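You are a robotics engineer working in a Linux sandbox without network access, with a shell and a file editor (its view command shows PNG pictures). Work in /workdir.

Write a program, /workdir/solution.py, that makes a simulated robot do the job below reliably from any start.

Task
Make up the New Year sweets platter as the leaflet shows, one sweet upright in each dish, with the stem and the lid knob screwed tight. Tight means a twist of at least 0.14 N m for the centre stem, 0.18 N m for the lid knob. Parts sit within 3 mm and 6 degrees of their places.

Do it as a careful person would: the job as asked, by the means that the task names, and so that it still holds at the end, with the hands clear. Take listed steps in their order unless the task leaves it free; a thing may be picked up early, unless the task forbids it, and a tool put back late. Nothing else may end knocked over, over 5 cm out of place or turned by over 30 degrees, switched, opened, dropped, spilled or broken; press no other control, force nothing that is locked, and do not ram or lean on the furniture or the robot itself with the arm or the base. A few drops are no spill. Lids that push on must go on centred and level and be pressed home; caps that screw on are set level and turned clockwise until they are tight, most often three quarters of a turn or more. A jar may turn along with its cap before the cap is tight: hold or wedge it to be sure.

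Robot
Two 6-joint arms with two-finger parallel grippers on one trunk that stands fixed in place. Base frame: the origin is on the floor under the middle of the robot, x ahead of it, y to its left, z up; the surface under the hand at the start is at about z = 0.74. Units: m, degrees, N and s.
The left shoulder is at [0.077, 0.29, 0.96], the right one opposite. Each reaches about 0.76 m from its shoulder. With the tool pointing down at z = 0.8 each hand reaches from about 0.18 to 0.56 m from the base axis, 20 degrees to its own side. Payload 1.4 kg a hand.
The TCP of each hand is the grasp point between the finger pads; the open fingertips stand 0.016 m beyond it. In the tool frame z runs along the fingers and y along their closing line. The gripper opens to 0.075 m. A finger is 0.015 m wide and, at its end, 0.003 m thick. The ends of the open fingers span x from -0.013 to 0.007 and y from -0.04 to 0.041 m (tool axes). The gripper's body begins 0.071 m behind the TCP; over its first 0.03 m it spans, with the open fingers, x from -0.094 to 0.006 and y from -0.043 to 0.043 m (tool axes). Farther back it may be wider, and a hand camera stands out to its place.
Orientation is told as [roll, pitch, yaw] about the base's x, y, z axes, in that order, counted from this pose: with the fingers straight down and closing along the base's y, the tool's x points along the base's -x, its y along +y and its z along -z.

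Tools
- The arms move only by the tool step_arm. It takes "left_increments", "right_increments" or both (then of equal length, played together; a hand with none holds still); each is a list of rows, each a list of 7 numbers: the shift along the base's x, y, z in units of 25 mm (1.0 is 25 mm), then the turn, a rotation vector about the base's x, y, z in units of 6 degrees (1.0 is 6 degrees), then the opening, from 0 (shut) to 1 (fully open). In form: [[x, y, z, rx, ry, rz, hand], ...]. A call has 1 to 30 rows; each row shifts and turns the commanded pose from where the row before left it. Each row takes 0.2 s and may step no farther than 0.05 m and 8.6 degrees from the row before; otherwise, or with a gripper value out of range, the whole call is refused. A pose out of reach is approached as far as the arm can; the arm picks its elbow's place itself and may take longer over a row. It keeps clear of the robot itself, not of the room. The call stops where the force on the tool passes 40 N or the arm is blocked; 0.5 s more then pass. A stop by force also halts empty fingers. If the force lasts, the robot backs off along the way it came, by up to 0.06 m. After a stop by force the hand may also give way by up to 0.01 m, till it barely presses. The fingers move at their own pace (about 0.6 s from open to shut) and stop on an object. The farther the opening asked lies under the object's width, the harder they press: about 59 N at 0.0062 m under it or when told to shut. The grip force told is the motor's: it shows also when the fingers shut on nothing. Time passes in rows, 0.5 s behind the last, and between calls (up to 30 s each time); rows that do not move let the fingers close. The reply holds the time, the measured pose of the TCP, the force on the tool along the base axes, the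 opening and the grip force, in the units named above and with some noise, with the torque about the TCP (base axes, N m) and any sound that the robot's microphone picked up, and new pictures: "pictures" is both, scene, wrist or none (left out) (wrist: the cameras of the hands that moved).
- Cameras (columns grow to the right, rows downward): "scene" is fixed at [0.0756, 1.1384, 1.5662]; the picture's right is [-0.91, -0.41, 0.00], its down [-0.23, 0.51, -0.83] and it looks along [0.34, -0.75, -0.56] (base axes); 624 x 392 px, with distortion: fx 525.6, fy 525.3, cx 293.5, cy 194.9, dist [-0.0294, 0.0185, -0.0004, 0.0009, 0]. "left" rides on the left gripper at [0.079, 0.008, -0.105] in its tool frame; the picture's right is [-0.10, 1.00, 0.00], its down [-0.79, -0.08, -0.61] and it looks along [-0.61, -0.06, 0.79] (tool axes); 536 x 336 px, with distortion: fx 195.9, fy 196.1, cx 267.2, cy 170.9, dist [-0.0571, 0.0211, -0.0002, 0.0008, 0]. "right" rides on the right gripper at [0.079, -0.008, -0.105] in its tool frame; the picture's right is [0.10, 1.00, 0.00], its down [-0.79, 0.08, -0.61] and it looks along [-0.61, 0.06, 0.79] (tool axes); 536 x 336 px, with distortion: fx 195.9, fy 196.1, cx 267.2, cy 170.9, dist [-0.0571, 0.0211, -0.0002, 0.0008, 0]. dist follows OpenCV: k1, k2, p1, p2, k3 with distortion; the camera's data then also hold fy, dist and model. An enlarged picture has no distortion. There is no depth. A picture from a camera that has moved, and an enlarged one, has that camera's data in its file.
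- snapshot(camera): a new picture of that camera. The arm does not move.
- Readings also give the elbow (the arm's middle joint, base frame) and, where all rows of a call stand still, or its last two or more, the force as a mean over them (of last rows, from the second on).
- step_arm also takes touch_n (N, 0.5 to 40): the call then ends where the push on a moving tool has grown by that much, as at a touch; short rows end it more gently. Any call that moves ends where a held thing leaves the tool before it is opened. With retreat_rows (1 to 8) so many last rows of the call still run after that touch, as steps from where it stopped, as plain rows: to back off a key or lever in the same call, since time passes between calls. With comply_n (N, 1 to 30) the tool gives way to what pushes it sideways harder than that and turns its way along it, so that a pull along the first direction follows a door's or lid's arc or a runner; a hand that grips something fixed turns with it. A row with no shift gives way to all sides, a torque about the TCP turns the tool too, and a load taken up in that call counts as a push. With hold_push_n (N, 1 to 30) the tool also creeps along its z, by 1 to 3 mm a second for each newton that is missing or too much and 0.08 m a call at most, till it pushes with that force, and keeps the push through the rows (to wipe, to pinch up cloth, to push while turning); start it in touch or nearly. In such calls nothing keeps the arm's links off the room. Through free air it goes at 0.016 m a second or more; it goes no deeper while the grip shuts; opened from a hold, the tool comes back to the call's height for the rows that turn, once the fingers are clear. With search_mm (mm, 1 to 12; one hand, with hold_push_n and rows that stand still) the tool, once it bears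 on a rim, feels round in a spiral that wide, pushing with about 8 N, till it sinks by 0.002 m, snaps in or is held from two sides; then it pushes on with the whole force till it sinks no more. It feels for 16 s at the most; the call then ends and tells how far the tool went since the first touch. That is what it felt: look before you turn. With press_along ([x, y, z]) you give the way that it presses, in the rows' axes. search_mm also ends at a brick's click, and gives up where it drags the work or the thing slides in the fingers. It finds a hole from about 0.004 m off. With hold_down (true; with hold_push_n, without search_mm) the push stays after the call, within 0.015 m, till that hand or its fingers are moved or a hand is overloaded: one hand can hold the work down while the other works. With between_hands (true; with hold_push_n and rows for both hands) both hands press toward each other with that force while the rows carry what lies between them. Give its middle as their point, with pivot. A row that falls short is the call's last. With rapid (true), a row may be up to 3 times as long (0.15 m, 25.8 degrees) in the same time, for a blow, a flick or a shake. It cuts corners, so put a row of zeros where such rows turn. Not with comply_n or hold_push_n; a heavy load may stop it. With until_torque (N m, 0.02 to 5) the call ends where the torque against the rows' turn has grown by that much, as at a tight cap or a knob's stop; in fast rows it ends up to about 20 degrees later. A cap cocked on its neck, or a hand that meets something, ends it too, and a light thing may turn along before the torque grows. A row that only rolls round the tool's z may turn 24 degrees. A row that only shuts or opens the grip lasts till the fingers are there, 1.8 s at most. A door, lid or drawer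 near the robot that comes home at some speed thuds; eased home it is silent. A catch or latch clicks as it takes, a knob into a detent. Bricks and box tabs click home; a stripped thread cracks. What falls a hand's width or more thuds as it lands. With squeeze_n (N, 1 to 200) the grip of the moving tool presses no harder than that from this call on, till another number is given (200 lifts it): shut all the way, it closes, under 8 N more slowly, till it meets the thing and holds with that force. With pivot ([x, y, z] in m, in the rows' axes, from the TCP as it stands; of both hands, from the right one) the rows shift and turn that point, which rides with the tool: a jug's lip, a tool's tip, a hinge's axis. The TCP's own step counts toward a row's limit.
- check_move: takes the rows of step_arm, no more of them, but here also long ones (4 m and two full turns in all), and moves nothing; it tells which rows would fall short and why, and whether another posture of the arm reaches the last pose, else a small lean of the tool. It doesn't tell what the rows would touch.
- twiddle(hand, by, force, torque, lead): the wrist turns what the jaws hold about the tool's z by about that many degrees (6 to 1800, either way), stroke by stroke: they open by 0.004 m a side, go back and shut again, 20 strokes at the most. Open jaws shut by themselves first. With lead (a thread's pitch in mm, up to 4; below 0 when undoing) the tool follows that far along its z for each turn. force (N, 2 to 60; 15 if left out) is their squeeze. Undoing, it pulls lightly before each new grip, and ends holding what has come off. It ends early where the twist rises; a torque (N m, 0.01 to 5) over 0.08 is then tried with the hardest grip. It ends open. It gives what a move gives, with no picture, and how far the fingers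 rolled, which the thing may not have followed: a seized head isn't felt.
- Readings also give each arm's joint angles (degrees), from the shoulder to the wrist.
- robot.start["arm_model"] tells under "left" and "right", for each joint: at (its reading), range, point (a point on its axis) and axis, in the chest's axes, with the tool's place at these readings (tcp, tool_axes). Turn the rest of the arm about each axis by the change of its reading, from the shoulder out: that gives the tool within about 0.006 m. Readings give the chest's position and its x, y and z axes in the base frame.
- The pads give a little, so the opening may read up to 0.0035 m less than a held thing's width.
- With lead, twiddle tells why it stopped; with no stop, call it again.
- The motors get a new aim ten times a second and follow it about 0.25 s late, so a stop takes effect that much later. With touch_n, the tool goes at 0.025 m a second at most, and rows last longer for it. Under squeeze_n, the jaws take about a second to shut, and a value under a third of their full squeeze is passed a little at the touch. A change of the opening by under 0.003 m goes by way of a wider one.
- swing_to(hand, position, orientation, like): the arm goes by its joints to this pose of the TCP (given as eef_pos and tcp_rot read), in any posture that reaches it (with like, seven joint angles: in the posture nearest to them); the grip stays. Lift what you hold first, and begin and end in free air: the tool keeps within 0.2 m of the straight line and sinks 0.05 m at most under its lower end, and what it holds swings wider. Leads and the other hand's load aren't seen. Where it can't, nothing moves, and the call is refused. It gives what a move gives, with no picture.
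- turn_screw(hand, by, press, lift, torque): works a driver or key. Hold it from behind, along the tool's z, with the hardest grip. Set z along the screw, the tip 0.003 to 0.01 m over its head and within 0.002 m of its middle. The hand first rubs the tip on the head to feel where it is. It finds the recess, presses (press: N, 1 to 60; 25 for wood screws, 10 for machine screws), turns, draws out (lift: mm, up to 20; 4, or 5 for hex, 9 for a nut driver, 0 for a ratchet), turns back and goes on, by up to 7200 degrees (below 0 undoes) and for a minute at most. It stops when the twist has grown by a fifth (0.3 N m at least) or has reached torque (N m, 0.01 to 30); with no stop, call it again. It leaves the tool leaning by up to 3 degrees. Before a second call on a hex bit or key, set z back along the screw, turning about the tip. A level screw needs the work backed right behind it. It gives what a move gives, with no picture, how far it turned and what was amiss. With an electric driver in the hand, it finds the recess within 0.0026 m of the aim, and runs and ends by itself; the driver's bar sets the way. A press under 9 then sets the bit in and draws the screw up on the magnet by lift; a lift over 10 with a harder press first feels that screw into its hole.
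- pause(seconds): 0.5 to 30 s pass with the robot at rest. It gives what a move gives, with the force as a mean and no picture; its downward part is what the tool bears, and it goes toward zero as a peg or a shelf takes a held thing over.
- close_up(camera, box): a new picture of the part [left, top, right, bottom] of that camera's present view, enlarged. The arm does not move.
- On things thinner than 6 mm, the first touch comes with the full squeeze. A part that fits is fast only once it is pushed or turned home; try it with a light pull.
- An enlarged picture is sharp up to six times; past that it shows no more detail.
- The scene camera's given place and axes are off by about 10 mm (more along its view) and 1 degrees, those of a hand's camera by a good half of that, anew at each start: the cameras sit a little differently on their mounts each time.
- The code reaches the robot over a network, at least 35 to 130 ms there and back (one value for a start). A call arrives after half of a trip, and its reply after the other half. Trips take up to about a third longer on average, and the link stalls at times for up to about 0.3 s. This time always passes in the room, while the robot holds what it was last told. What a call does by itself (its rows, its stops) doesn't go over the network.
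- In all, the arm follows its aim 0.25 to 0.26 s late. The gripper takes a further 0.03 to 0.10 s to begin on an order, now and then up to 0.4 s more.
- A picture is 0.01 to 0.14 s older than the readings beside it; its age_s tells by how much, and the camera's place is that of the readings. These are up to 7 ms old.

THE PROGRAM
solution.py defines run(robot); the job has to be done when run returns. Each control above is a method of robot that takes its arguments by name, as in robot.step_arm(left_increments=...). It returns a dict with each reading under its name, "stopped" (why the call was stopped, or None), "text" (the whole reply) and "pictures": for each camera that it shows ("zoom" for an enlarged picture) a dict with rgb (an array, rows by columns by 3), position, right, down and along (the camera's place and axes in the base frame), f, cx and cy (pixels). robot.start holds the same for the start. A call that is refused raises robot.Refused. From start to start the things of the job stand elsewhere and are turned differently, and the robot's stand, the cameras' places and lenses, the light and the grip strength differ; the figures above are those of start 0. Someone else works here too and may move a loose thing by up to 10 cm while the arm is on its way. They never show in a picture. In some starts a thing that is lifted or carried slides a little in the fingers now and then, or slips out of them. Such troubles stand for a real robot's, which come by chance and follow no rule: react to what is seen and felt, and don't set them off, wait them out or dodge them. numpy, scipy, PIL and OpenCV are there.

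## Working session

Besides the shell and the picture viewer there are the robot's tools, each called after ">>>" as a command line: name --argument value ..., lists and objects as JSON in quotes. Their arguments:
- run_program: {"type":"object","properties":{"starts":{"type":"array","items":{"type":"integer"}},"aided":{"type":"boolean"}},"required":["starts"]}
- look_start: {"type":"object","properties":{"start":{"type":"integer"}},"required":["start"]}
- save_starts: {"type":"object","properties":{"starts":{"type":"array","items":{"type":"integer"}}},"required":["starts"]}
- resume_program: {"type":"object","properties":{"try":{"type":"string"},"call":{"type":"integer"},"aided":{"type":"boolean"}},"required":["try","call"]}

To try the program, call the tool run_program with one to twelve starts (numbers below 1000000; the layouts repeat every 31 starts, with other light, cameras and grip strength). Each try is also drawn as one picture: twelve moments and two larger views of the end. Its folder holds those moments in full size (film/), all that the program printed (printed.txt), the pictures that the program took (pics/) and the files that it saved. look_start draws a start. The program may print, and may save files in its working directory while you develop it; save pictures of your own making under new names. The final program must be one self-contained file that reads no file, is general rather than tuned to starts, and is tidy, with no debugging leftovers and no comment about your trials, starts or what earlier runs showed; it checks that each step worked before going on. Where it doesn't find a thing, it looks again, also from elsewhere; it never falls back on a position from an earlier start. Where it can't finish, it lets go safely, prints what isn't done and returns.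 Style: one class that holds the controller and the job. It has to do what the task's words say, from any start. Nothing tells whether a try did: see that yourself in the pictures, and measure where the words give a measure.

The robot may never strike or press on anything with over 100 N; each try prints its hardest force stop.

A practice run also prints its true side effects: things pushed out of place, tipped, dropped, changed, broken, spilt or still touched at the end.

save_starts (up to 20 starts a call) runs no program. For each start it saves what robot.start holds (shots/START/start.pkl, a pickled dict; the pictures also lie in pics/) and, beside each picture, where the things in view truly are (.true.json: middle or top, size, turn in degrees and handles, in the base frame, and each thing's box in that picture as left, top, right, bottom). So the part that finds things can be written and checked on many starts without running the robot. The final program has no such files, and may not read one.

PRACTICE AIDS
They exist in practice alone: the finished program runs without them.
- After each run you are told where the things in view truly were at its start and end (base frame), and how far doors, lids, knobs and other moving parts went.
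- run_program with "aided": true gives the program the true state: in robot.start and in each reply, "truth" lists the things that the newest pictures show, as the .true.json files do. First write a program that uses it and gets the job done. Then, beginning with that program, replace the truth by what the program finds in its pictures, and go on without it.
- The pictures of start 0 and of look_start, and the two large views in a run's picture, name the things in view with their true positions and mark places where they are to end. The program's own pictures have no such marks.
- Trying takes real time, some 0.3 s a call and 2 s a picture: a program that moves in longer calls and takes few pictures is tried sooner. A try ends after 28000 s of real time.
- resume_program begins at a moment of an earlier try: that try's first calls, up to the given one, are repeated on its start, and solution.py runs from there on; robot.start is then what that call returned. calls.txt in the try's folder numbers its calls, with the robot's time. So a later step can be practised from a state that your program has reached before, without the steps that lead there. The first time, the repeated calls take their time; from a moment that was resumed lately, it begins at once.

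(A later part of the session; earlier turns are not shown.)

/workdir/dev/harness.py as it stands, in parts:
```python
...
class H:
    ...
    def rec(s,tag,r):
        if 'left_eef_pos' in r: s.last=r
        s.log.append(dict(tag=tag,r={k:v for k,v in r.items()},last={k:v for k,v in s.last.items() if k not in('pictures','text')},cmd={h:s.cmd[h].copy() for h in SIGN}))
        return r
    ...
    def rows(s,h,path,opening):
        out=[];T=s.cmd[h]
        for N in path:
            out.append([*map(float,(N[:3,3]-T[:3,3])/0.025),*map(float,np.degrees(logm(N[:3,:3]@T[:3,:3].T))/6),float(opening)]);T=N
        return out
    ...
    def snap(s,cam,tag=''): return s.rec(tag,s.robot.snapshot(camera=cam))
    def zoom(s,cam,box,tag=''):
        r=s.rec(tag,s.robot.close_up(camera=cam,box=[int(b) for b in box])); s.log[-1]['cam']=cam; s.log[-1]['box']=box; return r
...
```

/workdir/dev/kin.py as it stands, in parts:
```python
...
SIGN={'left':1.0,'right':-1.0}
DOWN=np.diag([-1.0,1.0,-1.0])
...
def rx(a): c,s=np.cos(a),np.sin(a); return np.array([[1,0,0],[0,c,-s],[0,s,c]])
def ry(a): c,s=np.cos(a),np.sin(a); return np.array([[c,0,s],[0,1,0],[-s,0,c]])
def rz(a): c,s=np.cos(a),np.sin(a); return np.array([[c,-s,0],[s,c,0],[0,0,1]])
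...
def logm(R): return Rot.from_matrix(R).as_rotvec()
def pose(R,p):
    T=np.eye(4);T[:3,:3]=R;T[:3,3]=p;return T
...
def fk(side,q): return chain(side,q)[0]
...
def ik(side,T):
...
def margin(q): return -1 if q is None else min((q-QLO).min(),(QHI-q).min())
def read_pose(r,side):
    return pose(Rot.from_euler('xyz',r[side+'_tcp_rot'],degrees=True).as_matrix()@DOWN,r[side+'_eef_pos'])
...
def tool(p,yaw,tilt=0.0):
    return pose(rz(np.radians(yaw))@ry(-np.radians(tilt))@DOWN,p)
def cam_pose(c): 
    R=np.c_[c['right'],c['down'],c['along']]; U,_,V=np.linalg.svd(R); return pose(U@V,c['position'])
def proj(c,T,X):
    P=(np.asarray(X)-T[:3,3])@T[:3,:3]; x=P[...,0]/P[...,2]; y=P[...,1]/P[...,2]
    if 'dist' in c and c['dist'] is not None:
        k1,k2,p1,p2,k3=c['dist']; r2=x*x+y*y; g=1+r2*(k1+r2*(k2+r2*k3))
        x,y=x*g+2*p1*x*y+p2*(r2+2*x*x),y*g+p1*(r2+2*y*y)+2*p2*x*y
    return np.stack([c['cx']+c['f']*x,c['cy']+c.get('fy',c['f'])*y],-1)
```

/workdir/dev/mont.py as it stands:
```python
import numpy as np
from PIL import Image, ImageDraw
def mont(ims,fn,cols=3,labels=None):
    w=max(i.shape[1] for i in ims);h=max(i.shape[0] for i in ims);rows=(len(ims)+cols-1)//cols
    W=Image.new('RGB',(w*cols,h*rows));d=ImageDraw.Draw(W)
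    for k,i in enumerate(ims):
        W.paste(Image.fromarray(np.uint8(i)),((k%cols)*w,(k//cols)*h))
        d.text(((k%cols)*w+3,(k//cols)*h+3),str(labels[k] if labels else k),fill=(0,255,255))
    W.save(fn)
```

```bash
cd /workdir && cat dev/kin.py dev/harness.py
```

```text
import numpy as np
from scipy.spatial.transform import Rotation as Rot
SIGN={'left':1.0,'right':-1.0}
DOWN=np.diag([-1.0,1.0,-1.0])
QLO=np.radians([-148,-88,2,-88,2,-118]); QHI=np.radians([173,118,175,88,178,118])
def rx(a): c,s=np.cos(a),np.sin(a); return np.array([[1,0,0],[0,c,-s],[0,s,c]])
def ry(a): c,s=np.cos(a),np.sin(a); return np.array([[c,0,s],[0,1,0],[-s,0,c]])
def rz(a): c,s=np.cos(a),np.sin(a); return np.array([[c,-s,0],[s,c,0],[0,0,1]])
def expm(v): return Rot.from_rotvec(v).as_matrix()
def logm(R): return Rot.from_matrix(R).as_rotvec()
def pose(R,p):
    T=np.eye(4);T[:3,:3]=R;T[:3,3]=p;return T
def inv(T): return pose(T[:3,:3].T,-T[:3,:3].T@T[:3,3])
WRIST=np.array([0.044,0,0.1663])
def chain(side,q):
    s=SIGN[side]; A=rz(-s*q[0]); b=np.array([0.06,0.3*s,0.96])
    p2=b+A@[0.02,0,0]; p3=p2+A@ry(q[1])@[0,0,0.264]
    p4=p3+A@ry(q[1]+q[2]-np.pi/2)@[0.245,0,0.06]
    B=A@ry(q[1]+q[2]+q[3]-np.pi); p5=p4+B@[0,0,-0.074]
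    C=B@rx(s*(q[4]-np.pi/2)); R=C@rz(s*q[5])@DOWN
    pts=np.array([b,p2,p3,p4,p5,p5]); ax=np.array([[0,0,-s],A[:,1],A[:,1],A[:,1],s*B[:,0],s*C[:,2]])
    return pose(R,p5+R@WRIST),pts,ax
def fk(side,q): return chain(side,q)[0]
def jac(side,q):
    T,P,A=chain(side,q); return np.vstack([np.cross(A,T[:3,3]-P).T,A.T])
def ik(side,T):
    s=SIGN[side]; R=T[:3,:3]; w=T[:3,3]-R@WRIST-[0.06,0.3*s,0.96]
    a=np.arctan2(w[1],w[0]); M=rz(-a)@R@DOWN
    lean=np.arcsin(np.clip(-M[1,2],-1,1)); pitch=np.arctan2(M[0,2],M[2,2]); roll=np.arctan2(M[1,0],M[1,1])
    r=np.hypot(w[0],w[1])-0.02+0.074*np.sin(pitch); z=w[2]+0.074*np.cos(pitch)
    l1,l2=0.264,np.hypot(0.245,0.06); d=np.hypot(r,z)
    c=(d*d-l1*l1-l2*l2)/(2*l1*l2)
    if abs(c)>1: return None
    bend=np.arccos(c); q2=np.arctan2(r,z)-np.arctan2(l2*np.sin(bend),l1+l2*np.cos(bend))
    q3=bend+np.arctan2(0.06,0.245)
    return np.array([-s*a,q2,q3,pitch+np.pi-q2-q3,np.pi/2+s*lean,s*roll])
def margin(q): return -1 if q is None else min((q-QLO).min(),(QHI-q).min())
def read_pose(r,side):
    return pose(Rot.from_euler('xyz',r[side+'_tcp_rot'],degrees=True).as_matrix()@DOWN,r[side+'_eef_pos'])
def read_q(r,side):
    q=np.radians(np.array(r[side+'_joint angles'])[[0,1,3,4,5,6]])
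    T=fk(side,q); M=read_pose(r,side); J=jac(side,q)
    e=np.r_[M[:3,3]-T[:3,3],logm(M[:3,:3]@T[:3,:3].T)]
    W=np.r_[[1/1.5e-4]*3,[1/7e-4]*3]
    return q+np.linalg.lstsq(np.vstack([J*W[:,None],np.eye(6)/6e-4]),np.r_[e*W,np.zeros(6)],rcond=None)[0]
def tool(p,yaw,tilt=0.0):
    return pose(rz(np.radians(yaw))@ry(-np.radians(tilt))@DOWN,p)
def cam_pose(c): 
    R=np.c_[c['right'],c['down'],c['along']]; U,_,V=np.linalg.svd(R); return pose(U@V,c['position'])
def proj(c,T,X):
    P=(np.asarray(X)-T[:3,3])@T[:3,:3]; x=P[...,0]/P[...,2]; y=P[...,1]/P[...,2]
    if 'dist' in c and c['dist'] is not None:
        k1,k2,p1,p2,k3=c['dist']; r2=x*x+y*y; g=1+r2*(k1+r2*(k2+r2*k3))
        x,y=x*g+2*p1*x*y+p2*(r2+2*x*x),y*g+p1*(r2+2*y*y)+2*p2*x*y
    return np.stack([c['cx']+c['f']*x,c['cy']+c.get('fy',c['f'])*y],-1)
import pickle
class H:
    def __init__(s,robot):
        s.robot=robot; s.last=robot.start; s.log=[]
        s.cmd={h:read_pose(robot.start,h) for h in SIGN}; s.open={h:1.0 for h in SIGN}
        s.rec('start',robot.start)
    def rec(s,tag,r):
        if 'left_eef_pos' in r: s.last=r
        s.log.append(dict(tag=tag,r={k:v for k,v in r.items()},last={k:v for k,v in s.last.items() if k not in('pictures','text')},cmd={h:s.cmd[h].copy() for h in SIGN}))
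        return r
    def save(s): pickle.dump(s.log,open('log.pkl','wb'))
    def rows(s,h,path,opening):
        out=[];T=s.cmd[h]
        for N in path:
            out.append([*map(float,(N[:3,3]-T[:3,3])/0.025),*map(float,np.degrees(logm(N[:3,:3]@T[:3,:3].T))/6),float(opening)]);T=N
        return out
    def line(s,A,B,v=0.025,w=6):
        d=B[:3,3]-A[:3,3];r=logm(B[:3,:3]@A[:3,:3].T)
        n=max(1,int(np.ceil(max(np.linalg.norm(d)/v,np.degrees(np.linalg.norm(r))/w))))
        return [pose(expm(r*k/n)@A[:3,:3],A[:3,3]+d*k/n) for k in range(1,n+1)]
    def play(s,h,path,opening=None,tag='',**k):
        if opening is not None: s.open[h]=opening
        for i in range(0,len(path),30):
            part=path[i:i+30]
            r=s.robot.step_arm(**{h+'_increments':s.rows(h,part,s.open[h])},**k)
            s.cmd[h]=part[-1] if not r['stopped'] else read_pose(r,h)
            s.rec(tag,r)
            if r['stopped']: print('stopped',tag,r['stopped']);break
        return r
    def go(s,h,T,v=0.025,w=6,hold=2,**k):
        return s.play(h,s.line(s.cmd[h],T,v,w)+[T]*hold,**k)
    def snap(s,cam,tag=''): return s.rec(tag,s.robot.snapshot(camera=cam))
    def zoom(s,cam,box,tag=''):
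        r=s.rec(tag,s.robot.close_up(camera=cam,box=[int(b) for b in box])); s.log[-1]['cam']=cam; s.log[-1]['box']=box; return r
    def show(s,h,tag=''):
        r=s.last; print(tag,r['time'],r[h+'_eef_pos'],r[h+'_tcp_rot'],r[h+'_ft_force'],r[h+'_ft_torque'],r[h+'_grip_width'],r[h+'_grip_force'],r['stopped'])
def run(robot):
    s=H(robot)
    try: main(s,robot)
    finally: s.save()
```

```bash
cd /workdir && cat dev/vis0.py; cat tmp/t11.py
```

```text
import sys;sys.path.insert(0,'/workdir/dev')
from kin import *
import cv2,pickle
from scipy.ndimage import gaussian_filter1d
from scipy.optimize import least_squares
np.set_printoptions(precision=4,suppress=True,linewidth=170)
def features(rgb):
    return cv2.GaussianBlur(rgb.astype(np.float32),(0,0),0.6)
def circle(r,z,n):
    a=(np.arange(n)+.5)*2*np.pi/n
    return np.c_[r*np.cos(a),r*np.sin(a),np.full(n,z)],np.c_[-np.sin(a),np.cos(a),np.zeros(n)]
def seg(A,B,n):
    A=np.array(A,float);B=np.array(B,float);t=(np.arange(n)+.5)[:,None]/n
    return A+(B-A)*t,np.tile((B-A)/np.linalg.norm(B-A),(n,1))
def profiles(c,F,Tc,X,D,half,step=0.5):
    u=proj(c,Tc,X);t=proj(c,Tc,X+1e-4*D)-u;t/=np.linalg.norm(t,axis=1)[:,None];n=np.c_[t[:,1],-t[:,0]]
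    s=np.arange(-half-1,half+1.01,step);acc=0
    for o in (-1,0,1):
        m=(u[:,None]+n[:,None]*s[None,:,None]+o*t[:,None]).astype(np.float32)
        acc=acc+cv2.remap(F,m[...,0],m[...,1],cv2.INTER_LINEAR,borderMode=cv2.BORDER_REPLICATE)
    return u,n,s,np.gradient(acc/3,step,axis=1)/(acc.mean((1,2))/3+20)[:,None,None]
def draw(c,Tc,X,k=2,col=(0,255,255),im=None):
    if im is None: im=cv2.resize(c['rgb'],None,fx=k,fy=k,interpolation=cv2.INTER_CUBIC)
    for p in proj(c,Tc,X):
        if np.abs(p).max()<5000: cv2.circle(im,(int(round((p[0]+.5)*k-.5)),int(round((p[1]+.5)*k-.5))),1,col,-1)
    return im
def moved(T,d): return pose(expm(d[3:])@T[:3,:3],T[:3,3]+d[:3])
def app(T,X): return X@T[:3,:3].T+T[:3,3]
RED=[.7,-.7,0]; DARK=[-.4,-.7,-.7]
PL=dict(Ro=0.119,zt=0.014,Ri=0.109,zg=0.010,zg0=0.006,Rg=0.119,zr=0.012,wr=0.0008,Rh=0.018,zh=0.012)
def platter_edges(eye,g=PL):
    """rows: X, D, O, w, id"""
    E=[]
    def add(X,D,O,w,k,keep=None):
        M=np.c_[X,D,O,np.tile(w,(len(X),1)),np.full(len(X),k)]
        E.append(M if keep is None else M[keep])
    def ring(r,z,n):
        X,D=circle(r,z,n);O=np.c_[D[:,1],-D[:,0],D[:,2]];v=eye-X;v/=np.linalg.norm(v,axis=1)[:,None]
        return X,D,O,(v*O).sum(1)
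    X,D,O,f=ring(g['Ro'],g['zt'],120); add(X,D,-O,RED,0,f<0.05)
    X,D,O,f=ring(g['Rg'],g['zg'],120); add(X,D,-O,[0.3,-1,0.7],1,f>0.2)
    X,D,O,f=ring(g['Ri'],g['zt'],96); add(X,D,-O,DARK,2,f<-0.2)
    X,D,O,f=ring(g['Rh'],g['zh'],30); add(X,D,O,DARK,3,f>0.2)
    for k in range(6):
        R=rz(np.radians(30+60*k));n=R[:,1];side=np.sign(n@eye)
        X,D=seg(R@[0.025,-side*g['wr'],g['zr']],R@[0.10,-side*g['wr'],g['zr']],14)
        add(X,D,np.tile(n*side,(14,1)),DARK,4,np.full(14,abs(n@eye)>0.15*eye[2]))
    return np.vstack(E)
def responses(c,F,Tc,T,E,half,mask):
    X=app(T,E[:,:3]);D=E[:,3:6]@T[:3,:3].T;O=E[:,6:9]@T[:3,:3].T
    u,n,s,G=profiles(c,F,Tc,X,D,half)
    sg=np.sign(((proj(c,Tc,X+1e-4*O)-u)*n).sum(1))
    r=np.maximum(0,np.einsum('nsk,nk->ns',G,E[:,9:12])*sg[:,None])
    m=(u[:,None]+n[:,None]*s[None,:,None]).astype(np.float32)
    ok=cv2.remap(mask,m[...,0],m[...,1],cv2.INTER_NEAREST,borderMode=cv2.BORDER_CONSTANT,borderValue=0)
    r*=ok
    J=np.stack([((proj(c,Tc,app(moved(T,1e-5*e),E[:,:3]))-u)*n).sum(1)/1e-5 for e in np.eye(6)],1)
    return u,n,s,r,J,ok[:,len(s)//2]
def peaks(s,r,at,win):
    w=r*np.exp(-0.5*((s[None]-at[:,None])/win)**2);w[:,[0,-1]]=0
    w[:,1:-1]*=(r[:,1:-1]>=r[:,:-2])&(r[:,1:-1]>=r[:,2:])
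    k=np.clip(w.argmax(1),1,len(s)-2);i=np.arange(len(r));a,b,d=r[i,k-1],r[i,k],r[i,k+1]
    off=np.clip(0.5*(a-d)/np.minimum(a-2*b+d,-1e-9),-.5,.5)
    return s[k]+off*(s[1]-s[0]),b*(w[i,k]>0)
def fit(c,F,Tc,T,edges,sig,mask,wins=(8,6,4,3,2,1.5,1,1)):
    T0=T;P=np.diag(1/np.square(sig))
    for win in wins:
        E=edges((inv(T)@Tc)[:3,3]);u,n,s,r,J,ok=responses(c,F,Tc,T,E,2.5*win+1,mask)
        d=np.zeros(6);d0=np.r_[T[:3,3]-T0[:3,3],logm(T[:3,:3]@T0[:3,:3].T)]
        for it in range(3):
            m,st=peaks(s,r,J@d,win)
            for it2 in range(3):
                e=m-J@d;w=np.minimum(1,st/0.04)**2/(1+(e/(0.4*win))**2)/(0.5*win)**2
                H=J.T@(J*w[:,None])+P;d=np.linalg.solve(H,J.T@(w*m)-P@d0)
        T=moved(T,d)
    e=m-J@d
    return T,dict(E=E,obs=u+n*m[:,None],n=n,w=w,e=e,H=H,q=((abs(e)<1)&(st>0.02)).sum()/max(1,ok.sum()),N=ok.sum())
import sys;sys.path.insert(0,'dev');sys.path.insert(0,'tmp')
from vis0 import *
from mont import *
def grav(h,q):
    T,P,A=chain(h,q);R=T[:3,:3]
    pts=[(1,(P[1]+P[2])/2,1.4),(2,(P[2]+P[3])/2,1.0),(3,(P[3]+P[4])/2,0.45),(4,P[4],0.4),(5,P[4]+R@[0,0,0.06],0.7)]
    return np.array([sum(A[j]@np.cross(c-P[j],[0,0,-9.81*m]) for k,c,m in pts if k>=j) for j in range(6)])
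CAL={'left':([-0.4,2.0,-2.1,2.7,0.9,-6.0],[2.9,1.2,1.8],[.2,0,0],[.36,.19]),'right':([-0.8,0.4,-0.2,0.9,-1.0,1.9],[4.1,-4.2,3.1],[0,-.3,-.2],[-.05,.74])}
def truecam(h,r,c):
    o,t,w,g=CAL[h];q=read_q(r,h);tau=grav(h,q);d=np.radians(o);d[1:3]+=np.radians(g)*(tau[1:3]-[10,5.1])
    return fk(h,q+d)@inv(fk(h,q))@cam_pose(c)@pose(expm(np.radians(w)),np.array(t)/1e3)
def rings(rows,n=32,squash=1):
    return np.vstack([circle(r[0],r[-1],n)[0]*[1,(r[1]/r[0] if len(r)==3 else 1),1] for r in rows])
def silhouette(eye,pieces,n=70):
    ax=-eye/np.linalg.norm(eye);a=np.cross(ax,[0.01,0.02,1]);a/=np.linalg.norm(a);B=np.c_[a,np.cross(ax,a),ax]
    def flat(X): P=(X-eye)@B;return (P[:,:2]/P[:,2:]*1000).astype(np.float32)
    hulls=[X[cv2.convexHull(flat(X),returnPoints=False)[:,0]] for X,w in pieces];out=[]
    for k,(Hh,(X,w)) in enumerate(zip(hulls,pieces)):
        C=np.vstack([Hh,Hh[:1]]);s=np.r_[0,np.cumsum(np.linalg.norm(np.diff(flat(C),axis=0),axis=1))]
        t=(np.arange(n)+.5)/n*s[-1];f=lambda t:np.c_[[np.interp(t%s[-1],s,C[:,i]) for i in range(3)]].T
        P=f(t);D=f(t+s[-1]/150)-f(t-s[-1]/150);D/=np.linalg.norm(D,axis=1)[:,None];O=X.mean(0)-P;O/=np.linalg.norm(O,axis=1)[:,None]
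        keep=np.ones(n,bool)
        for j,G in enumerate(hulls):
            if j!=k: keep&=np.array([cv2.pointPolygonTest(flat(G),tuple(map(float,p)),True)<-1 for p in flat(P)])
        out.append(np.c_[P,D,O,np.tile(w,(n,1)),np.full(n,k)][keep])
    return np.vstack(out)
def ringE(r,z,n,w,k,ry_=None):
    X,D=circle(r,z,n);O=-np.c_[D[:,1],-D[:,0],D[:,2]]
    if ry_: X=X*[1,ry_/r,1];D=D*[1,ry_/r,1]
    return np.c_[X,D,O,np.tile(w,(n,1)),np.full(n,k)]
GOLD=[0,1,-1.3];WHITE=[-.3,.3,1];ORANGE=[.7,0,-1]
def dish_outline(R,a,g,z,n):
    y0=(a*.5-g)/np.cos(np.pi/6);b=np.pi/6-np.arcsin(g/R);c=np.array([R*np.cos(b),R*np.sin(b),z]);m=np.array([1,-1,1])
    parts=[seg([a,y0,z],[a,-y0,z],n//4),seg([a,-y0,z],c*m,n),seg(c,[a,y0,z],n)]
    t=((np.arange(n)+.5)/n*2-1)*b;parts.append((np.c_[R*np.cos(t),R*np.sin(t),t*0+z],np.c_[-np.sin(t),np.cos(t),t*0]))
    X=np.vstack([p[0] for p in parts]);D=np.vstack([p[1] for p in parts]);return X,D,np.c_[-D[:,1],D[:,0],D[:,2]]
def dish(eye,g,green):
    E=[]
    X,D,I=dish_outline(g['R'],g['R']-.084,g['g'],.024,24);v=eye-X;f=-(v*I).sum(1)/np.linalg.norm(v,axis=1)
    w=np.where((f<0.1)[:,None],[-1,.8,.2],[.2,1,.6]) if green else np.tile(WHITE,(len(X),1))
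    E.append(np.c_[X,D,I,w,f*0])
    X,D,I=dish_outline(g['R']-g['t'],g['R']-.084+g['t'],g['g']+g['t'],.024,24);v=eye-X;f=(v*I).sum(1)/np.linalg.norm(v,axis=1)
    E.append(np.c_[X,D,-I,np.tile([.2,1,.6] if green else [.4,.4,.4],(len(X),1)),f*0+1][f>0.1])
    E=np.vstack(E);E[:,0]-=g['R']-.042;return E
M={'cream':(lambda e,g:dish(e,g,0),dict(R=.109,g=.0028,t=.0025),'cream petal dish',1,90),
 'green':(lambda e,g:dish(e,g,1),dict(R=.109,g=.0028,t=.0025),'green petal dish',1,90),
 'jelly':(lambda e,g:np.vstack([ringE(.022,.032,40,WHITE,0),ringE(g['ri'],.032,40,[0,-.3,-1],1),silhouette(e,[(rings([(g['rb'],0),(g['rt'],.03)]),ORANGE),(rings([(.022,.032),(.022,.031)]),[0,0,0])])]),dict(ri=.018,rb=.015,rt=.018),'jelly cup',0,0),
 'ingot':(lambda e,g:silhouette(e,[(rings([(g['a0'],g['b0'],0),(g['a1'],g['b1'],g['z1'])]),GOLD),(rings([(.024,.0165,g['z2']),(g['a3'],g['b3'],g['z2']+.002)]),GOLD),(rings([(.0108*np.cos(t),.031-.0108+.0108*np.sin(t)) for t in(0,.4,.8,1.2,1.5)]),GOLD)]),dict(a0=.016,b0=.011,a1=.02,b1=.0135,z1=.017,z2=.019,a3=.023,b3=.0158),'chocolate ingot',2,0),
 'knob':(lambda e,g:silhouette(e,[(rings([(.0138,0),(.0138,g['h'])]+[(g['r']*np.cos(t),g['h']+(.026-g['h'])*np.sin(t)) for t in(.3,.6,.9,1.2,1.5)]),GOLD)]),dict(h=.016,r=.0125),'lid knob',0,0),
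 'stem':(lambda e,g:silhouette(e,[(rings([(.0123,0),(.0123,g['h'])]),GOLD),(rings([(g['r'],g['h']),(g['r'],.066),(.0015,.068)]),[-.8,0,1])]),dict(h=.039,r=.003),'centre stem',0,0),
 'lid':(lambda e,g:np.vstack([silhouette(e,[(rings([(g['r'],g['z']),(g['r'],.051)]),RED)]),ringE(g['hole'],.051,16,[-1,0,0],2)]),dict(r=.012,z=.039,hole=.0032),'platter lid',0,0)}
if __name__=='__main__':
  L=pickle.load(open('runs/005_start3/log.pkl','rb'));tr=L[0]['r']['truth'];ims=[]
  for name,(fn,g,tn,ti,dy) in M.items():
    t=[x for x in tr if x['name']==tn][ti];T0=pose(rz(np.radians(t['yaw']+dy)),[*t['centre'][:2],.74])
    V=[]
    for i,e in enumerate(L):
        if e['tag']==name+'_z' and i!=47:
            c=e['r']['pictures']['zoom'];V.append(dict(c=c,F=features(c['rgb']),Tc=truecam(e['cam'],e['last'],c),T=T0,m=np.ones(c['rgb'].shape[:2],np.float32)))
    keys=list(g);g0=dict(g)
    for it in range(5):
        A=np.eye(len(keys))/.002**2;b=np.array([g0[k]-g[k] for k in keys])/.002**2
        for v in V:
            c,Tc=v['c'],v['Tc'];sig=[.01]*3+[.004]*2+[.05 if name in('cream','green','ingot') else 1e-3]
            v['T'],o=fit(c,v['F'],Tc,T0 if it==0 else pose(T0[:3,:3],v['T'][:3,3]),lambda eye:fn(eye,g),sig,v['m'],wins=(20,14,10,7,5,3,2) if it==0 else (5,3,2));T=v['T'];v['q']=o['q']
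            eye=(inv(T)@Tc)[:3,3];E=fn(eye,g);u,n,s,r,J,ok=responses(c,v['F'],Tc,T,E,14,v['m'])
            m,st=peaks(s,r,np.zeros(len(u)),5 if it<3 else 2);w=np.minimum(1,st/0.03)**2/(1+(m/(3 if it<3 else 1))**2);G=[]
            for k in keys:
                g2=dict(g);g2[k]+=1e-6;E2=fn(eye,g2)
                G.append(((proj(c,Tc,app(T,E2[:,:3]))-u)*n).sum(1)/1e-6 if len(E2)==len(E) else np.zeros(len(E)))
            G=np.clip(np.array(G).T,-2e4,2e4);Hj=np.linalg.inv(J.T@(J*w[:,None])+np.diag(1/np.square(sig)));Pm=np.diag(w)-(J*w[:,None])@Hj@(J*w[:,None]).T
            A+=G.T@Pm@G;b+=G.T@Pm@m
        for k,x in zip(keys,np.linalg.solve(A,b)): g[k]+=x
    print(name,{k:round(float(x)*1e3,2) for k,x in g.items()})
    for v in V: print('    ',round(v['q'],2),((v['T'][:3,3]-T0[:3,3])*1e3).round(1),np.degrees(logm(v['T'][:3,:3]@T0[:3,:3].T)).round(1))
    for v in V[:2]: ims.append(draw(v['c'],v['Tc'],app(v['T'],fn((inv(v['T'])@v['Tc'])[:3,3],g)[:,:3]),k=1)[:,40:440])
  mont(ims,'tmp/a.png',4)
```

View /workdir/start0/pics/000_scene.png

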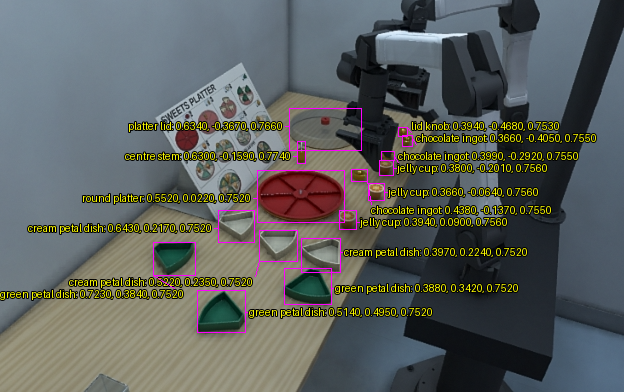

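View /workdir/start0/pics/000_left.png

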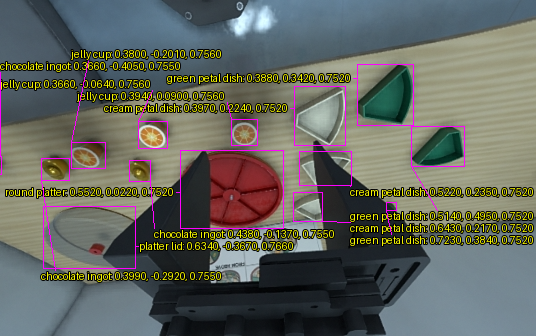

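```bash
cd /workdir && cat dev/mont.py dev/plot.py dev/exp4.py; cat tmp/t7.py; python3 -c "
import pickle
for s in range(20):
    import json,glob
    T={}
    for f in glob.glob(f'shots/{s}/pics/*.true.json'):
        d=json.load(open(f))
        print(type(d), list(d)[:5] if isinstance(d,dict) else d[:1]); break
    break
"
```

```text
import numpy as np
from PIL import Image, ImageDraw
def mont(ims,fn,cols=3,labels=None):
    w=max(i.shape[1] for i in ims);h=max(i.shape[0] for i in ims);rows=(len(ims)+cols-1)//cols
    W=Image.new('RGB',(w*cols,h*rows));d=ImageDraw.Draw(W)
    for k,i in enumerate(ims):
        W.paste(Image.fromarray(np.uint8(i)),((k%cols)*w,(k//cols)*h))
        d.text(((k%cols)*w+3,(k//cols)*h+3),str(labels[k] if labels else k),fill=(0,255,255))
    W.save(fn)
import numpy as np,cv2
def panel(series,xr,yr,title='',w=300,h=240,line=False):
    im=np.full((h,w,3),255,np.uint8);cols=[(200,0,0),(0,0,220),(0,150,0),(200,0,200),(0,160,160),(120,120,0),(0,0,0),(255,128,0)]
    X=lambda x:int((x-xr[0])/(xr[1]-xr[0])*(w-1));Y=lambda y:int((h-1)-(y-yr[0])/(yr[1]-yr[0])*(h-1))
    for r,f,v in((xr,X,1),(yr,Y,0)):
        st=10**np.floor(np.log10((r[1]-r[0])/2.5));st*=2 if (r[1]-r[0])/st>12 else 1
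        for t in np.arange(np.ceil(r[0]/st),r[1]/st)*st:
            c=(120,)*3 if abs(t)<1e-9 else (220,)*3
            cv2.line(im,*(((f(t),0),(f(t),h)) if v else ((0,f(t)),(w,f(t)))),c,1)
            cv2.putText(im,'%g'%round(t,6),(f(t),h-3) if v else (1,f(t)),0,0.3,(0,0,0))
    for k,(x,y) in enumerate(series):
        p=[(X(a),Y(b)) for a,b in zip(x,y)]
        for q in p: cv2.circle(im,q,2,cols[k%8],-1)
        if line: cv2.polylines(im,[np.int32(p)],False,cols[k%8],1)
    cv2.putText(im,title,(30,12),0,0.45,(0,0,0));cv2.rectangle(im,(0,0),(w-1,h-1),(0,0,0));return im
def main(s,robot):
    rng=np.random.default_rng(2)
    W=np.radians([0.45,1.6,1.0,1.0,0.8,0.7])
    TT={'left':tool([0.52,0.22,0.88],-10,22),'right':tool([0.40,-0.3,0.86],0,0)}
    for h in SIGN: s.go(h,TT[h],hold=3,tag='at')
    Q0={h:ik(h,TT[h]) for h in SIGN}
    def both(paths,tag,info):
        a={h+'_increments':s.rows(h,paths[h],1) for h in SIGN}
        before={h:read_q(s.last,h) for h in SIGN}
        r=robot.step_arm(**a)
        for h in SIGN: s.cmd[h]=paths[h][-1]
        s.rec(tag,r); s.log[-1]['info']=info; s.log[-1]['before']=before
    for n in (1,2):
        for k in range(30):
            P={};I={}
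            for h in SIGN:
                q=read_q(s.last,h); a=rng.uniform(0.9,2.2 if n==1 else 1.9,6)*np.sign(Q0[h]-q+rng.normal(size=6)*0.01)
                I[h]=a; P[h]=[fk(h,q+a*W/2)]*(k==0)+[fk(h,q+a*W)]*n+[fk(h,q)]
                if max(abs(np.degrees(logm(P[h][0][:3,:3]@s.cmd[h][:3,:3].T))))>8: print('big')
            try: both(P,'pulse%d'%n,I)
            except robot.Refused as e: print(e)
    for name,A in (('d1',[1.6,-1.6,1.5,-1.4,1.3,-1.2,1.1,-1,0.8,0]),('d2',[1.4,1.4,-1.3,-1.3,1.2,1.2,-1.1,-1.1,1,1,-.9,-.9,0])):
        for k in range(8):
            P={};I={}
            for h in SIGN:
                t=Q0[h]+rng.uniform(-1,1,6)*0.008; I[h]=t; P[h]=[fk(h,t+a*W*[1,1,-1,-1,1,1]) for a in A]
            try: both(P,name,I)
            except robot.Refused as e: print(e)
import sys;sys.path.insert(0,'dev');sys.path.insert(0,'tmp')
from vis0 import *
D=pickle.load(open('tmp/D2.pkl','rb'))
def grav(h,q):
    T,P,A=chain(h,q);R=T[:3,:3]
    pts=[(1,(P[1]+P[2])/2,1.4),(2,(P[2]+P[3])/2,1.0),(3,(P[3]+P[4])/2,0.45),(4,P[4],0.4),(5,P[4]+R@[0,0,0.06],0.7)]
    return np.array([sum(A[j]@np.cross(c-P[j],[0,0,-9.81*m]) for k,c,m in pts if k>=j) for j in range(6)])
for st in (0,3,5):
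  for h in SIGN:
    S=[d for d in D if d['st']==st and d['h']==h and d['Q']>0.7]
    for d in S:
        d['g']=grav(h,d['q']);d['lag']=ik(h,d['cmd'])-d['q'];d['M']=inv(fk(h,d['q']))@d['Tc'];d['L']=np.linalg.cholesky(d['H']).T
    def res(x,mode,raw=False):
        o=[]
        for d in S:
            q=d['q']+x[:6]
            if 'g' in mode: q=q+x[12:18]*(d['g']-np.mean([e['g'] for e in S],0))
            if 'l' in mode: q=q+x[18:24]*np.tanh(d['lag']/0.003)
            if 's' in mode: q=q+x[24:30]*np.tanh(d['g']/0.02)
            Ct=fk(h,q)@d['M']@pose(expm(x[9:12]),x[6:9])
            Tp=d['Tc']@inv(Ct)@d['P']
            e=np.r_[Tp[:3,3]-d['T'][:3,3],logm(Tp[:3,:3]@d['T'][:3,:3].T)]
            o.append(e if raw else e/np.r_[[.0005]*3,[.003]*3])
        if raw: return np.array(o)*np.r_[[1e3]*3,[57.3]*3]
        return np.r_[np.concatenate(o),x[:6]/.1,x[6:9]/.01,x[9:12]/.02,x[12:18]/.03,x[18:]/.02]
    for mode in ('','g','gl','gls'):
        r=least_squares(res,np.zeros(30),args=(mode,),x_scale=.01,loss='soft_l1');x=r.x
        print(st,h,mode,len(S),'rms',res(x,mode,True).std(0).round(2))
        if mode in('g','gls'): print('     off',np.degrees(x[:6]).round(1),'cam',(x[6:9]*1e3).round(1),np.degrees(x[9:12]).round(1),'g',np.degrees(x[13:17]).round(2),'l',np.degrees(x[18:24]).round(2),'s',np.degrees(x[27:30]).round(2))
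<class 'dict'> ['time_s', 'things']
```

```bash
cd /workdir && cat > dev/exp5.py <<'EOF'
def jrows(s,h,q1,n):
    q0=ik(h,s.cmd[h]); return [fk(h,q0+(q1-q0)*k/n) for k in range(1,n+1)]
def nrows(s,h,q1):
    P=[s.cmd[h]]+jrows(s,h,q1,20)
    d=max(max(np.linalg.norm(b[:3,3]-a[:3,3])/0.04,np.degrees(np.linalg.norm(logm(b[:3,:3]@a[:3,:3].T)))/7.5) for a,b in zip(P,P[1:]))
    return int(np.ceil(d*20))+1
def both(s,Q,tag,opening=1.0,**k):
    n=max(nrows(s,h,q) for h,q in Q.items()); P={h:jrows(s,h,q,n)+[fk(h,q)]*2 for h,q in Q.items()}
    for i in range(0,n+2,30):
        a={h+'_increments':s.rows(h,P[h][i:i+30],opening) for h in Q}
        r=s.robot.step_arm(**a,**(k if i+30>=n+2 else {}))
        for h in Q: s.cmd[h]=P[h][i:i+30][-1] if not r['stopped'] else read_pose(r,h)
        s.rec(tag if i+30>=n+2 else 'mid',r)
        if r['stopped']: print('stopped',tag,r['stopped']);break
def main(s,robot):
    rng=np.random.default_rng(5)
    tr={}
    for t in robot.start['truth']: tr.setdefault(t['name'],[]).append(t['centre'])
    pl=np.array(tr['round platter'][0]); allp=np.array([c for k,v in tr.items() if k!='leaflet' for c in v if abs(c[1]-pl[1])<0.65])
    def sample(h,ylo,yhi,q0):
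        for it in range(20000):
            p=np.array([rng.uniform(0.25,min(0.68,pl[0]+0.06)),rng.uniform(ylo,yhi),rng.uniform(0.87,1.02)])
            az=np.degrees(np.arctan2(p[1]-0.3*SIGN[h],p[0]-0.06))
            T=pose(rz(np.radians(az))@ry(-np.radians(rng.uniform(-10,35)))@rx(np.radians(rng.uniform(-22,22)))@rz(np.radians(rng.uniform(-100,100)))@DOWN,p)
            q=ik(h,T)
            if margin(q)<0.08 or q[2]<0.45 or abs(q-q0).max()>1.7: continue
            C=T@pose(np.array([[0,-.79,-.61],[1,0,0],[0,-.61,.79]]),[0.079,0,-0.105])
            X=(allp-C[:3,3])@C[:3,:3]; u=X[:,:2]/X[:,2:]
            vis=(X[:,2]>0)&(abs(u[:,0])<1.1)&(u[:,1]>-0.75)&(u[:,1]<-0.1)&(X[:,2]<0.42)
            if vis.sum()<3: continue
            if min(fk(h,q0+(q-q0)*k/6)[2,3] for k in range(7))<0.865: continue
            return q
        return q0
    for ph in range(2):
        Y={'left':(0.0,0.25) if ph==0 else (0.3,0.55),'right':(max(-0.42,pl[1]-0.47),-0.3) if ph==0 else (-0.25,0.02)}
        if ph==1: both(s,{'left':sample('left',*Y['left'],ik('left',s.cmd['left']))},'view',pictures='wrist')
        for k in range(16):
            both(s,{h:sample(h,*Y[h],ik(h,s.cmd[h])) for h in SIGN},'view',pictures='wrist')
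    both(s,{h:ik(h,tool([0.3,0.25*SIGN[h],1.0],0,10)) for h in SIGN},'home')
    for o in (1.0,0.4,0.0):
        both(s,{h:ik(h,s.cmd[h]) for h in SIGN},'fing',opening=o); both(s,{h:ik(h,s.cmd[h]) for h in SIGN},'fing',opening=o)
        for h in SIGN: s.zoom(h,[168,120,368,245],'fingz')
    if abs(pl[0]-0.552)<0.002:
        both(s,{'left':ik('left',tool([0.33,0.13,1.0],-90,70))},'obs')
        for yaw,o in ((0,1.0),(90,1.0),(90,0.0),(-90,0.3)):
            both(s,{'right':ik('right',tool([0.33,-0.12,0.90],yaw,0))},'gr',opening=o); both(s,{'right':ik('right',s.cmd['right'])},'gr',opening=o)
            r=s.snap('left','side'); c=r['pictures']['left']; c2=dict(c,dist=None)
            for z,w in((0.99,230),(0.915,90)):
                u=proj(c2,cam_pose(c),[0.33,-0.12,z]); u=np.clip(u,[w/2,w*.31],[536-w/2,336-w*.31])
                s.zoom('left',[u[0]-w/2,u[1]-w*.31,u[0]+w/2,u[1]+w*.31],'sidez')
EOF
cat dev/kin.py dev/harness.py dev/exp5.py > solution.py && python3 -c "
import sys;sys.path.insert(0,'dev')
from kin import *
print(np.degrees(ik('left',tool([0.33,0.13,1.0],-90,70))))
for y in (0,90,-90): print(np.degrees(ik('right',tool([0.33,-0.12,0.90],y,0))))
"
```

```text
[  6.08391282  -3.36411466 119.54972499  47.57930138  20.86856938
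 -72.69117607]
[29.82342241 21.82610873 96.81502473 61.35886654 90.         29.82342241]
[ 39.68010608  19.49003475 100.045426    60.46453925  90.
 -50.31989392]
[ 26.73456482   9.40710577 112.88069655  57.71219767  90.
 116.73456482]
```

>>> run_program --starts '[0,3,8,12,17]' --aided true

```text
start 0: the program ran to its end; ended at 145 s after 67 calls; force stops 0; side effects: none; picture: runs/009_start0/film.png
truly, at the start (base frame, m): round platter middle [0.552, 0.022, 0.752], turned -90.0 degrees; cream petal dish middle [0.397, 0.224, 0.752], turned -10.0 degrees; jelly cup middle [0.394, 0.09, 0.756], turned -176.0 degrees; green petal dish middle [0.388, 0.342, 0.752], turned 10.0 degrees; chocolate ingot middle [0.438, -0.137, 0.755], turned 2.0 degrees; cream petal dish middle [0.522, 0.235, 0.752], turned 85.0 degrees; jelly cup middle [0.366, -0.064, 0.756], turned -170.0 degrees; green petal dish middle [0.514, 0.495, 0.752], turned -90.0 degrees; chocolate ingot middle [0.366, -0.405, 0.755], turned 99.0 degrees; cream petal dish middle [0.643, 0.217, 0.752], turned 102.0 degrees; jelly cup middle [0.38, -0.201, 0.756], turned 128.0 degrees; green petal dish middle [0.723, 0.384, 0.752], turned 88.0 degrees; chocolate ingot middle [0.399, -0.292, 0.755], turned 160.0 degrees; platter lid middle [0.634, -0.367, 0.766], turned -165.0 degrees; centre stem middle [0.63, -0.159, 0.774], turned -93.0 degrees; lid knob middle [0.394, -0.468, 0.753], turned -107.0 degrees
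truly, at the end (base frame, m): round platter middle [0.552, 0.022, 0.752], turned -90.0 degrees; cream petal dish middle [0.397, 0.224, 0.752], turned -10.0 degrees; jelly cup middle [0.394, 0.09, 0.756], turned -176.0 degrees; green petal dish middle [0.388, 0.342, 0.752], turned 10.0 degrees; chocolate ingot middle [0.438, -0.137, 0.755], turned 2.0 degrees; cream petal dish middle [0.522, 0.235, 0.752], turned 85.0 degrees; jelly cup middle [0.366, -0.064, 0.756], turned -170.0 degrees; green petal dish middle [0.514, 0.495, 0.752], turned -90.0 degrees; chocolate ingot middle [0.366, -0.405, 0.755], turned 99.0 degrees; cream petal dish middle [0.643, 0.217, 0.752], turned 102.0 degrees; jelly cup middle [0.38, -0.201, 0.756], turned 128.0 degrees; green petal dish middle [0.723, 0.384, 0.752], turned 88.0 degrees; chocolate ingot middle [0.399, -0.292, 0.755], turned 160.0 degrees; platter lid middle [0.634, -0.367, 0.766], turned -165.0 degrees; centre stem middle [0.63, -0.159, 0.774], turned -93.0 degrees; lid knob middle [0.394, -0.468, 0.753], turned -107.0 degrees

start 3: the program ran to its end; ended at 125 s after 46 calls; force stops 0; side effects: none; picture: runs/009_start3/film.png
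truly, at the start (base frame, m): round platter middle [0.447, -0.031, 0.752], turned -91.0 degrees; cream petal dish middle [0.302, 0.204, 0.752], turned 179.0 degrees; jelly cup middle [0.261, 0.049, 0.756], turned -29.0 degrees; green petal dish middle [0.285, 0.341, 0.752], turned 166.0 degrees; chocolate ingot middle [0.248, -0.042, 0.755], turned -91.0 degrees; cream petal dish middle [0.447, 0.21, 0.752], turned 90.0 degrees; jelly cup middle [0.261, -0.178, 0.756], turned -152.0 degrees; green petal dish middle [0.418, 0.355, 0.752], turned 90.0 degrees; chocolate ingot middle [0.333, -0.544, 0.755], turned -76.0 degrees; cream petal dish middle [0.555, 0.175, 0.752], turned 90.0 degrees; jelly cup middle [0.28, -0.272, 0.756], turned -127.0 degrees; green petal dish middle [0.575, 0.365, 0.752], turned 139.0 degrees; chocolate ingot middle [0.294, -0.358, 0.755], turned 21.0 degrees; platter lid middle [0.465, -0.365, 0.766], turned -90.0 degrees; centre stem middle [0.679, -0.304, 0.774], turned 123.0 degrees; lid knob middle [0.304, -0.416, 0.753], turned 174.0 degrees
truly, at the end (base frame, m): round platter middle [0.447, -0.031, 0.752], turned -91.0 degrees; cream petal dish middle [0.302, 0.204, 0.752], turned 179.0 degrees; jelly cup middle [0.261, 0.049, 0.756], turned -29.0 degrees; green petal dish middle [0.285, 0.341, 0.752], turned 166.0 degrees; chocolate ingot middle [0.248, -0.042, 0.755], turned -91.0 degrees; cream petal dish middle [0.447, 0.21, 0.752], turned 90.0 degrees; jelly cup middle [0.261, -0.178, 0.756], turned -152.0 degrees; green petal dish middle [0.418, 0.355, 0.752], turned 90.0 degrees; chocolate ingot middle [0.333, -0.544, 0.755], turned -76.0 degrees; cream petal dish middle [0.555, 0.175, 0.752], turned 90.0 degrees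; jelly cup middle [0.28, -0.272, 0.756], turned -127.0 degrees; green petal dish middle [0.575, 0.365, 0.752], turned 139.0 degrees; chocolate ingot middle [0.294, -0.358, 0.755], turned 21.0 degrees; platter lid middle [0.465, -0.365, 0.766], turned -90.0 degrees; centre stem middle [0.679, -0.304, 0.774], turned 123.0 degrees; lid knob middle [0.304, -0.416, 0.753], turned 174.0 degrees

start 8: the program ran to its end; ended at 119 s after 46 calls; force stops 0; side effects: none; picture: runs/009_start8/film.png
truly, at the start (base frame, m): round platter middle [0.555, 0.06, 0.752], turned -90.0 degrees; cream petal dish middle [0.404, 0.273, 0.752], turned -28.0 degrees; jelly cup middle [0.381, 0.156, 0.756], turned 19.0 degrees; green petal dish middle [0.39, 0.416, 0.752], turned -92.0 degrees; chocolate ingot middle [0.376, 0.079, 0.755], turned -130.0 degrees; cream petal dish middle [0.538, 0.283, 0.752], turned 85.0 degrees; jelly cup middle [0.368, -0.049, 0.756], turned 22.0 degrees; green petal dish middle [0.518, 0.426, 0.752], turned 129.0 degrees; chocolate ingot middle [0.584, -0.115, 0.755], turned 172.0 degrees; cream petal dish middle [0.654, 0.343, 0.752], turned -179.0 degrees; jelly cup middle [0.39, -0.462, 0.756], turned 60.0 degrees; green petal dish middle [0.695, 0.505, 0.752], turned -38.0 degrees; chocolate ingot middle [0.357, -0.371, 0.755], turned 58.0 degrees; platter lid middle [0.605, -0.345, 0.766], turned -133.0 degrees; centre stem middle [0.662, -0.117, 0.774], turned -110.0 degrees; lid knob middle [0.441, -0.13, 0.753], turned 46.0 degrees
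truly, at the end (base frame, m): round platter middle [0.555, 0.06, 0.752], turned -90.0 degrees; cream petal dish middle [0.404, 0.273, 0.752], turned -28.0 degrees; jelly cup middle [0.381, 0.156, 0.756], turned 19.0 degrees; green petal dish middle [0.39, 0.416, 0.752], turned -92.0 degrees; chocolate ingot middle [0.376, 0.079, 0.755], turned -130.0 degrees; cream petal dish middle [0.538, 0.283, 0.752], turned 85.0 degrees; jelly cup middle [0.368, -0.049, 0.756], turned 22.0 degrees; green petal dish middle [0.518, 0.426, 0.752], turned 129.0 degrees; chocolate ingot middle [0.584, -0.115, 0.755], turned 172.0 degrees; cream petal dish middle [0.654, 0.343, 0.752], turned -179.0 degrees; jelly cup middle [0.39, -0.462, 0.756], turned 60.0 degrees; green petal dish middle [0.695, 0.505, 0.752], turned -38.0 degrees; chocolate ingot middle [0.357, -0.371, 0.755], turned 58.0 degrees; platter lid middle [0.605, -0.345, 0.766], turned -133.0 degrees; centre stem middle [0.662, -0.117, 0.774], turned -110.0 degrees; lid knob middle [0.441, -0.13, 0.753], turned 46.0 degrees

start 12: the program ran to its end; ended at 128 s after 46 calls; force stops 0; side effects: none; picture: runs/009_start12/film.png
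truly, at the start (base frame, m): round platter middle [0.485, 0.024, 0.752], turned -88.0 degrees; cream petal dish middle [0.304, 0.271, 0.752], turned -80.0 degrees; jelly cup middle [0.307, 0.114, 0.756], turned -2.0 degrees; green petal dish middle [0.358, 0.44, 0.752], turned -178.0 degrees; chocolate ingot middle [0.313, -0.137, 0.755], turned -73.0 degrees; cream petal dish middle [0.457, 0.231, 0.752], turned -69.0 degrees; jelly cup middle [0.32, 0.017, 0.756], turned 3.0 degrees; green petal dish middle [0.509, 0.395, 0.752], turned -103.0 degrees; chocolate ingot middle [0.515, -0.175, 0.755], turned -122.0 degrees; cream petal dish middle [0.605, 0.225, 0.752], turned 90.0 degrees; jelly cup middle [0.294, -0.251, 0.756], turned 59.0 degrees; green petal dish middle [0.7, 0.416, 0.752], turned 86.0 degrees; chocolate ingot middle [0.276, -0.327, 0.755], turned 118.0 degrees; platter lid middle [0.544, -0.369, 0.766], turned -2.0 degrees; centre stem middle [0.45, -0.213, 0.774], turned -143.0 degrees; lid knob middle [0.352, -0.391, 0.753], turned 128.0 degrees
truly, at the end (base frame, m): round platter middle [0.485, 0.024, 0.752], turned -88.0 degrees; cream petal dish middle [0.304, 0.271, 0.752], turned -80.0 degrees; jelly cup middle [0.307, 0.114, 0.756], turned -2.0 degrees; green petal dish middle [0.358, 0.44, 0.752], turned -178.0 degrees; chocolate ingot middle [0.313, -0.137, 0.755], turned -73.0 degrees; cream petal dish middle [0.457, 0.231, 0.752], turned -69.0 degrees; jelly cup middle [0.32, 0.017, 0.756], turned 3.0 degrees; green petal dish middle [0.509, 0.395, 0.752], turned -103.0 degrees; chocolate ingot middle [0.515, -0.175, 0.755], turned -122.0 degrees; cream petal dish middle [0.605, 0.225, 0.752], turned 90.0 degrees; jelly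 cup middle [0.294, -0.251, 0.756], turned 59.0 degrees; green petal dish middle [0.7, 0.416, 0.752], turned 86.0 degrees; chocolate ingot middle [0.276, -0.327, 0.755], turned 118.0 degrees; platter lid middle [0.544, -0.369, 0.766], turned -2.0 degrees; centre stem middle [0.45, -0.213, 0.774], turned -143.0 degrees; lid knob middle [0.352, -0.391, 0.753], turned 128.0 degrees

start 17: the program ran to its end; ended at 120 s after 46 calls; force stops 0; side effects: none; picture: runs/009_start17/film.png
truly, at the start (base frame, m): round platter middle [0.539, 0.094, 0.752], turned -96.0 degrees; cream petal dish middle [0.402, 0.3, 0.752], turned 177.0 degrees; jelly cup middle [0.532, 0.453, 0.756], turned 28.0 degrees; green petal dish middle [0.418, 0.43, 0.752], turned -119.0 degrees; chocolate ingot middle [0.359, 0.065, 0.755], turned -44.0 degrees; cream petal dish middle [0.55, 0.321, 0.752], turned 96.0 degrees; jelly cup middle [0.353, -0.014, 0.756], turned 60.0 degrees; green petal dish middle [0.517, 0.573, 0.752], turned 155.0 degrees; chocolate ingot middle [0.52, -0.082, 0.755], turned -17.0 degrees; cream petal dish middle [0.655, 0.325, 0.752], turned 90.0 degrees; jelly cup middle [0.605, -0.083, 0.756], turned -127.0 degrees; green petal dish middle [0.735, 0.542, 0.752], turned -136.0 degrees; chocolate ingot middle [0.388, -0.204, 0.755], turned -156.0 degrees; platter lid middle [0.583, -0.339, 0.766], turned 3.0 degrees; centre stem middle [0.676, -0.144, 0.774], turned 52.0 degrees; lid knob middle [0.418, -0.366, 0.753], turned -41.0 degrees
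truly, at the end (base frame, m): round platter middle [0.539, 0.094, 0.752], turned -96.0 degrees; cream petal dish middle [0.402, 0.3, 0.752], turned 177.0 degrees; jelly cup middle [0.532, 0.453, 0.756], turned 28.0 degrees; green petal dish middle [0.418, 0.43, 0.752], turned -119.0 degrees; chocolate ingot middle [0.359, 0.065, 0.755], turned -44.0 degrees; cream petal dish middle [0.55, 0.321, 0.752], turned 96.0 degrees; jelly cup middle [0.353, -0.014, 0.756], turned 60.0 degrees; green petal dish middle [0.517, 0.573, 0.752], turned 155.0 degrees; chocolate ingot middle [0.52, -0.082, 0.755], turned -17.0 degrees; cream petal dish middle [0.655, 0.325, 0.752], turned 90.0 degrees; jelly cup middle [0.605, -0.083, 0.756], turned -127.0 degrees; green petal dish middle [0.735, 0.542, 0.752], turned -136.0 degrees; chocolate ingot middle [0.388, -0.204, 0.755], turned -156.0 degrees; platter lid middle [0.583, -0.339, 0.766], turned 3.0 degrees; centre stem middle [0.676, -0.144, 0.774], turned 52.0 degrees; lid knob middle [0.418, -0.366, 0.753], turned -41.0 degrees
```

>>> save_starts --starts '[31,32,33,34,35,36,37,38,39,40,41,42]'

```text
shots/31: start.pkl, pics/000_scene.true.json, pics/000_right.true.json, pics/000_left.true.json
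shots/32: start.pkl, pics/000_scene.true.json, pics/000_right.true.json, pics/000_left.true.json
shots/33: start.pkl, pics/000_scene.true.json, pics/000_right.true.json, pics/000_left.true.json
shots/34: start.pkl, pics/000_scene.true.json, pics/000_right.true.json, pics/000_left.true.json
shots/35: start.pkl, pics/000_scene.true.json, pics/000_right.true.json, pics/000_left.true.json
shots/36: start.pkl, pics/000_scene.true.json, pics/000_right.true.json, pics/000_left.true.json
shots/37: start.pkl, pics/000_scene.true.json, pics/000_right.true.json, pics/000_left.true.json
shots/38: start.pkl, pics/000_scene.true.json, pics/000_right.true.json, pics/000_left.true.json
shots/39: start.pkl, pics/000_scene.true.json, pics/000_right.true.json, pics/000_left.true.json
shots/40: start.pkl, pics/000_scene.true.json, pics/000_right.true.json, pics/000_left.true.json
shots/41: start.pkl, pics/000_scene.true.json, pics/000_right.true.json, pics/000_left.true.json
shots/42: start.pkl, pics/000_scene.true.json, pics/000_right.true.json, pics/000_left.true.json
```

```bash
cd /workdir && cat > tmp/u1.py <<'EOF'
import sys;sys.path.insert(0,'dev')
from vis0 import *
from mont import *
L=pickle.load(open('runs/009_start0/log.pkl','rb'))
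mont([e['r']['pictures']['zoom']['rgb'] for e in L if e['tag']=='sidez'],'tmp/a.png',2)
ims=[];lab=[]
for s in list(range(20))+list(range(31,43)):
    r=pickle.load(open(f'shots/{s}/start.pkl','rb'))
    ims.append(r['pictures']['left']['rgb'][20:230,120:480]);lab.append(s)
mont([cv2.resize(i,None,fx=.85,fy=.85,interpolation=cv2.INTER_AREA) for i in ims],'tmp/b.png',5,lab)
EOF
python3 tmp/u1.py
```

```text
(no output)
```

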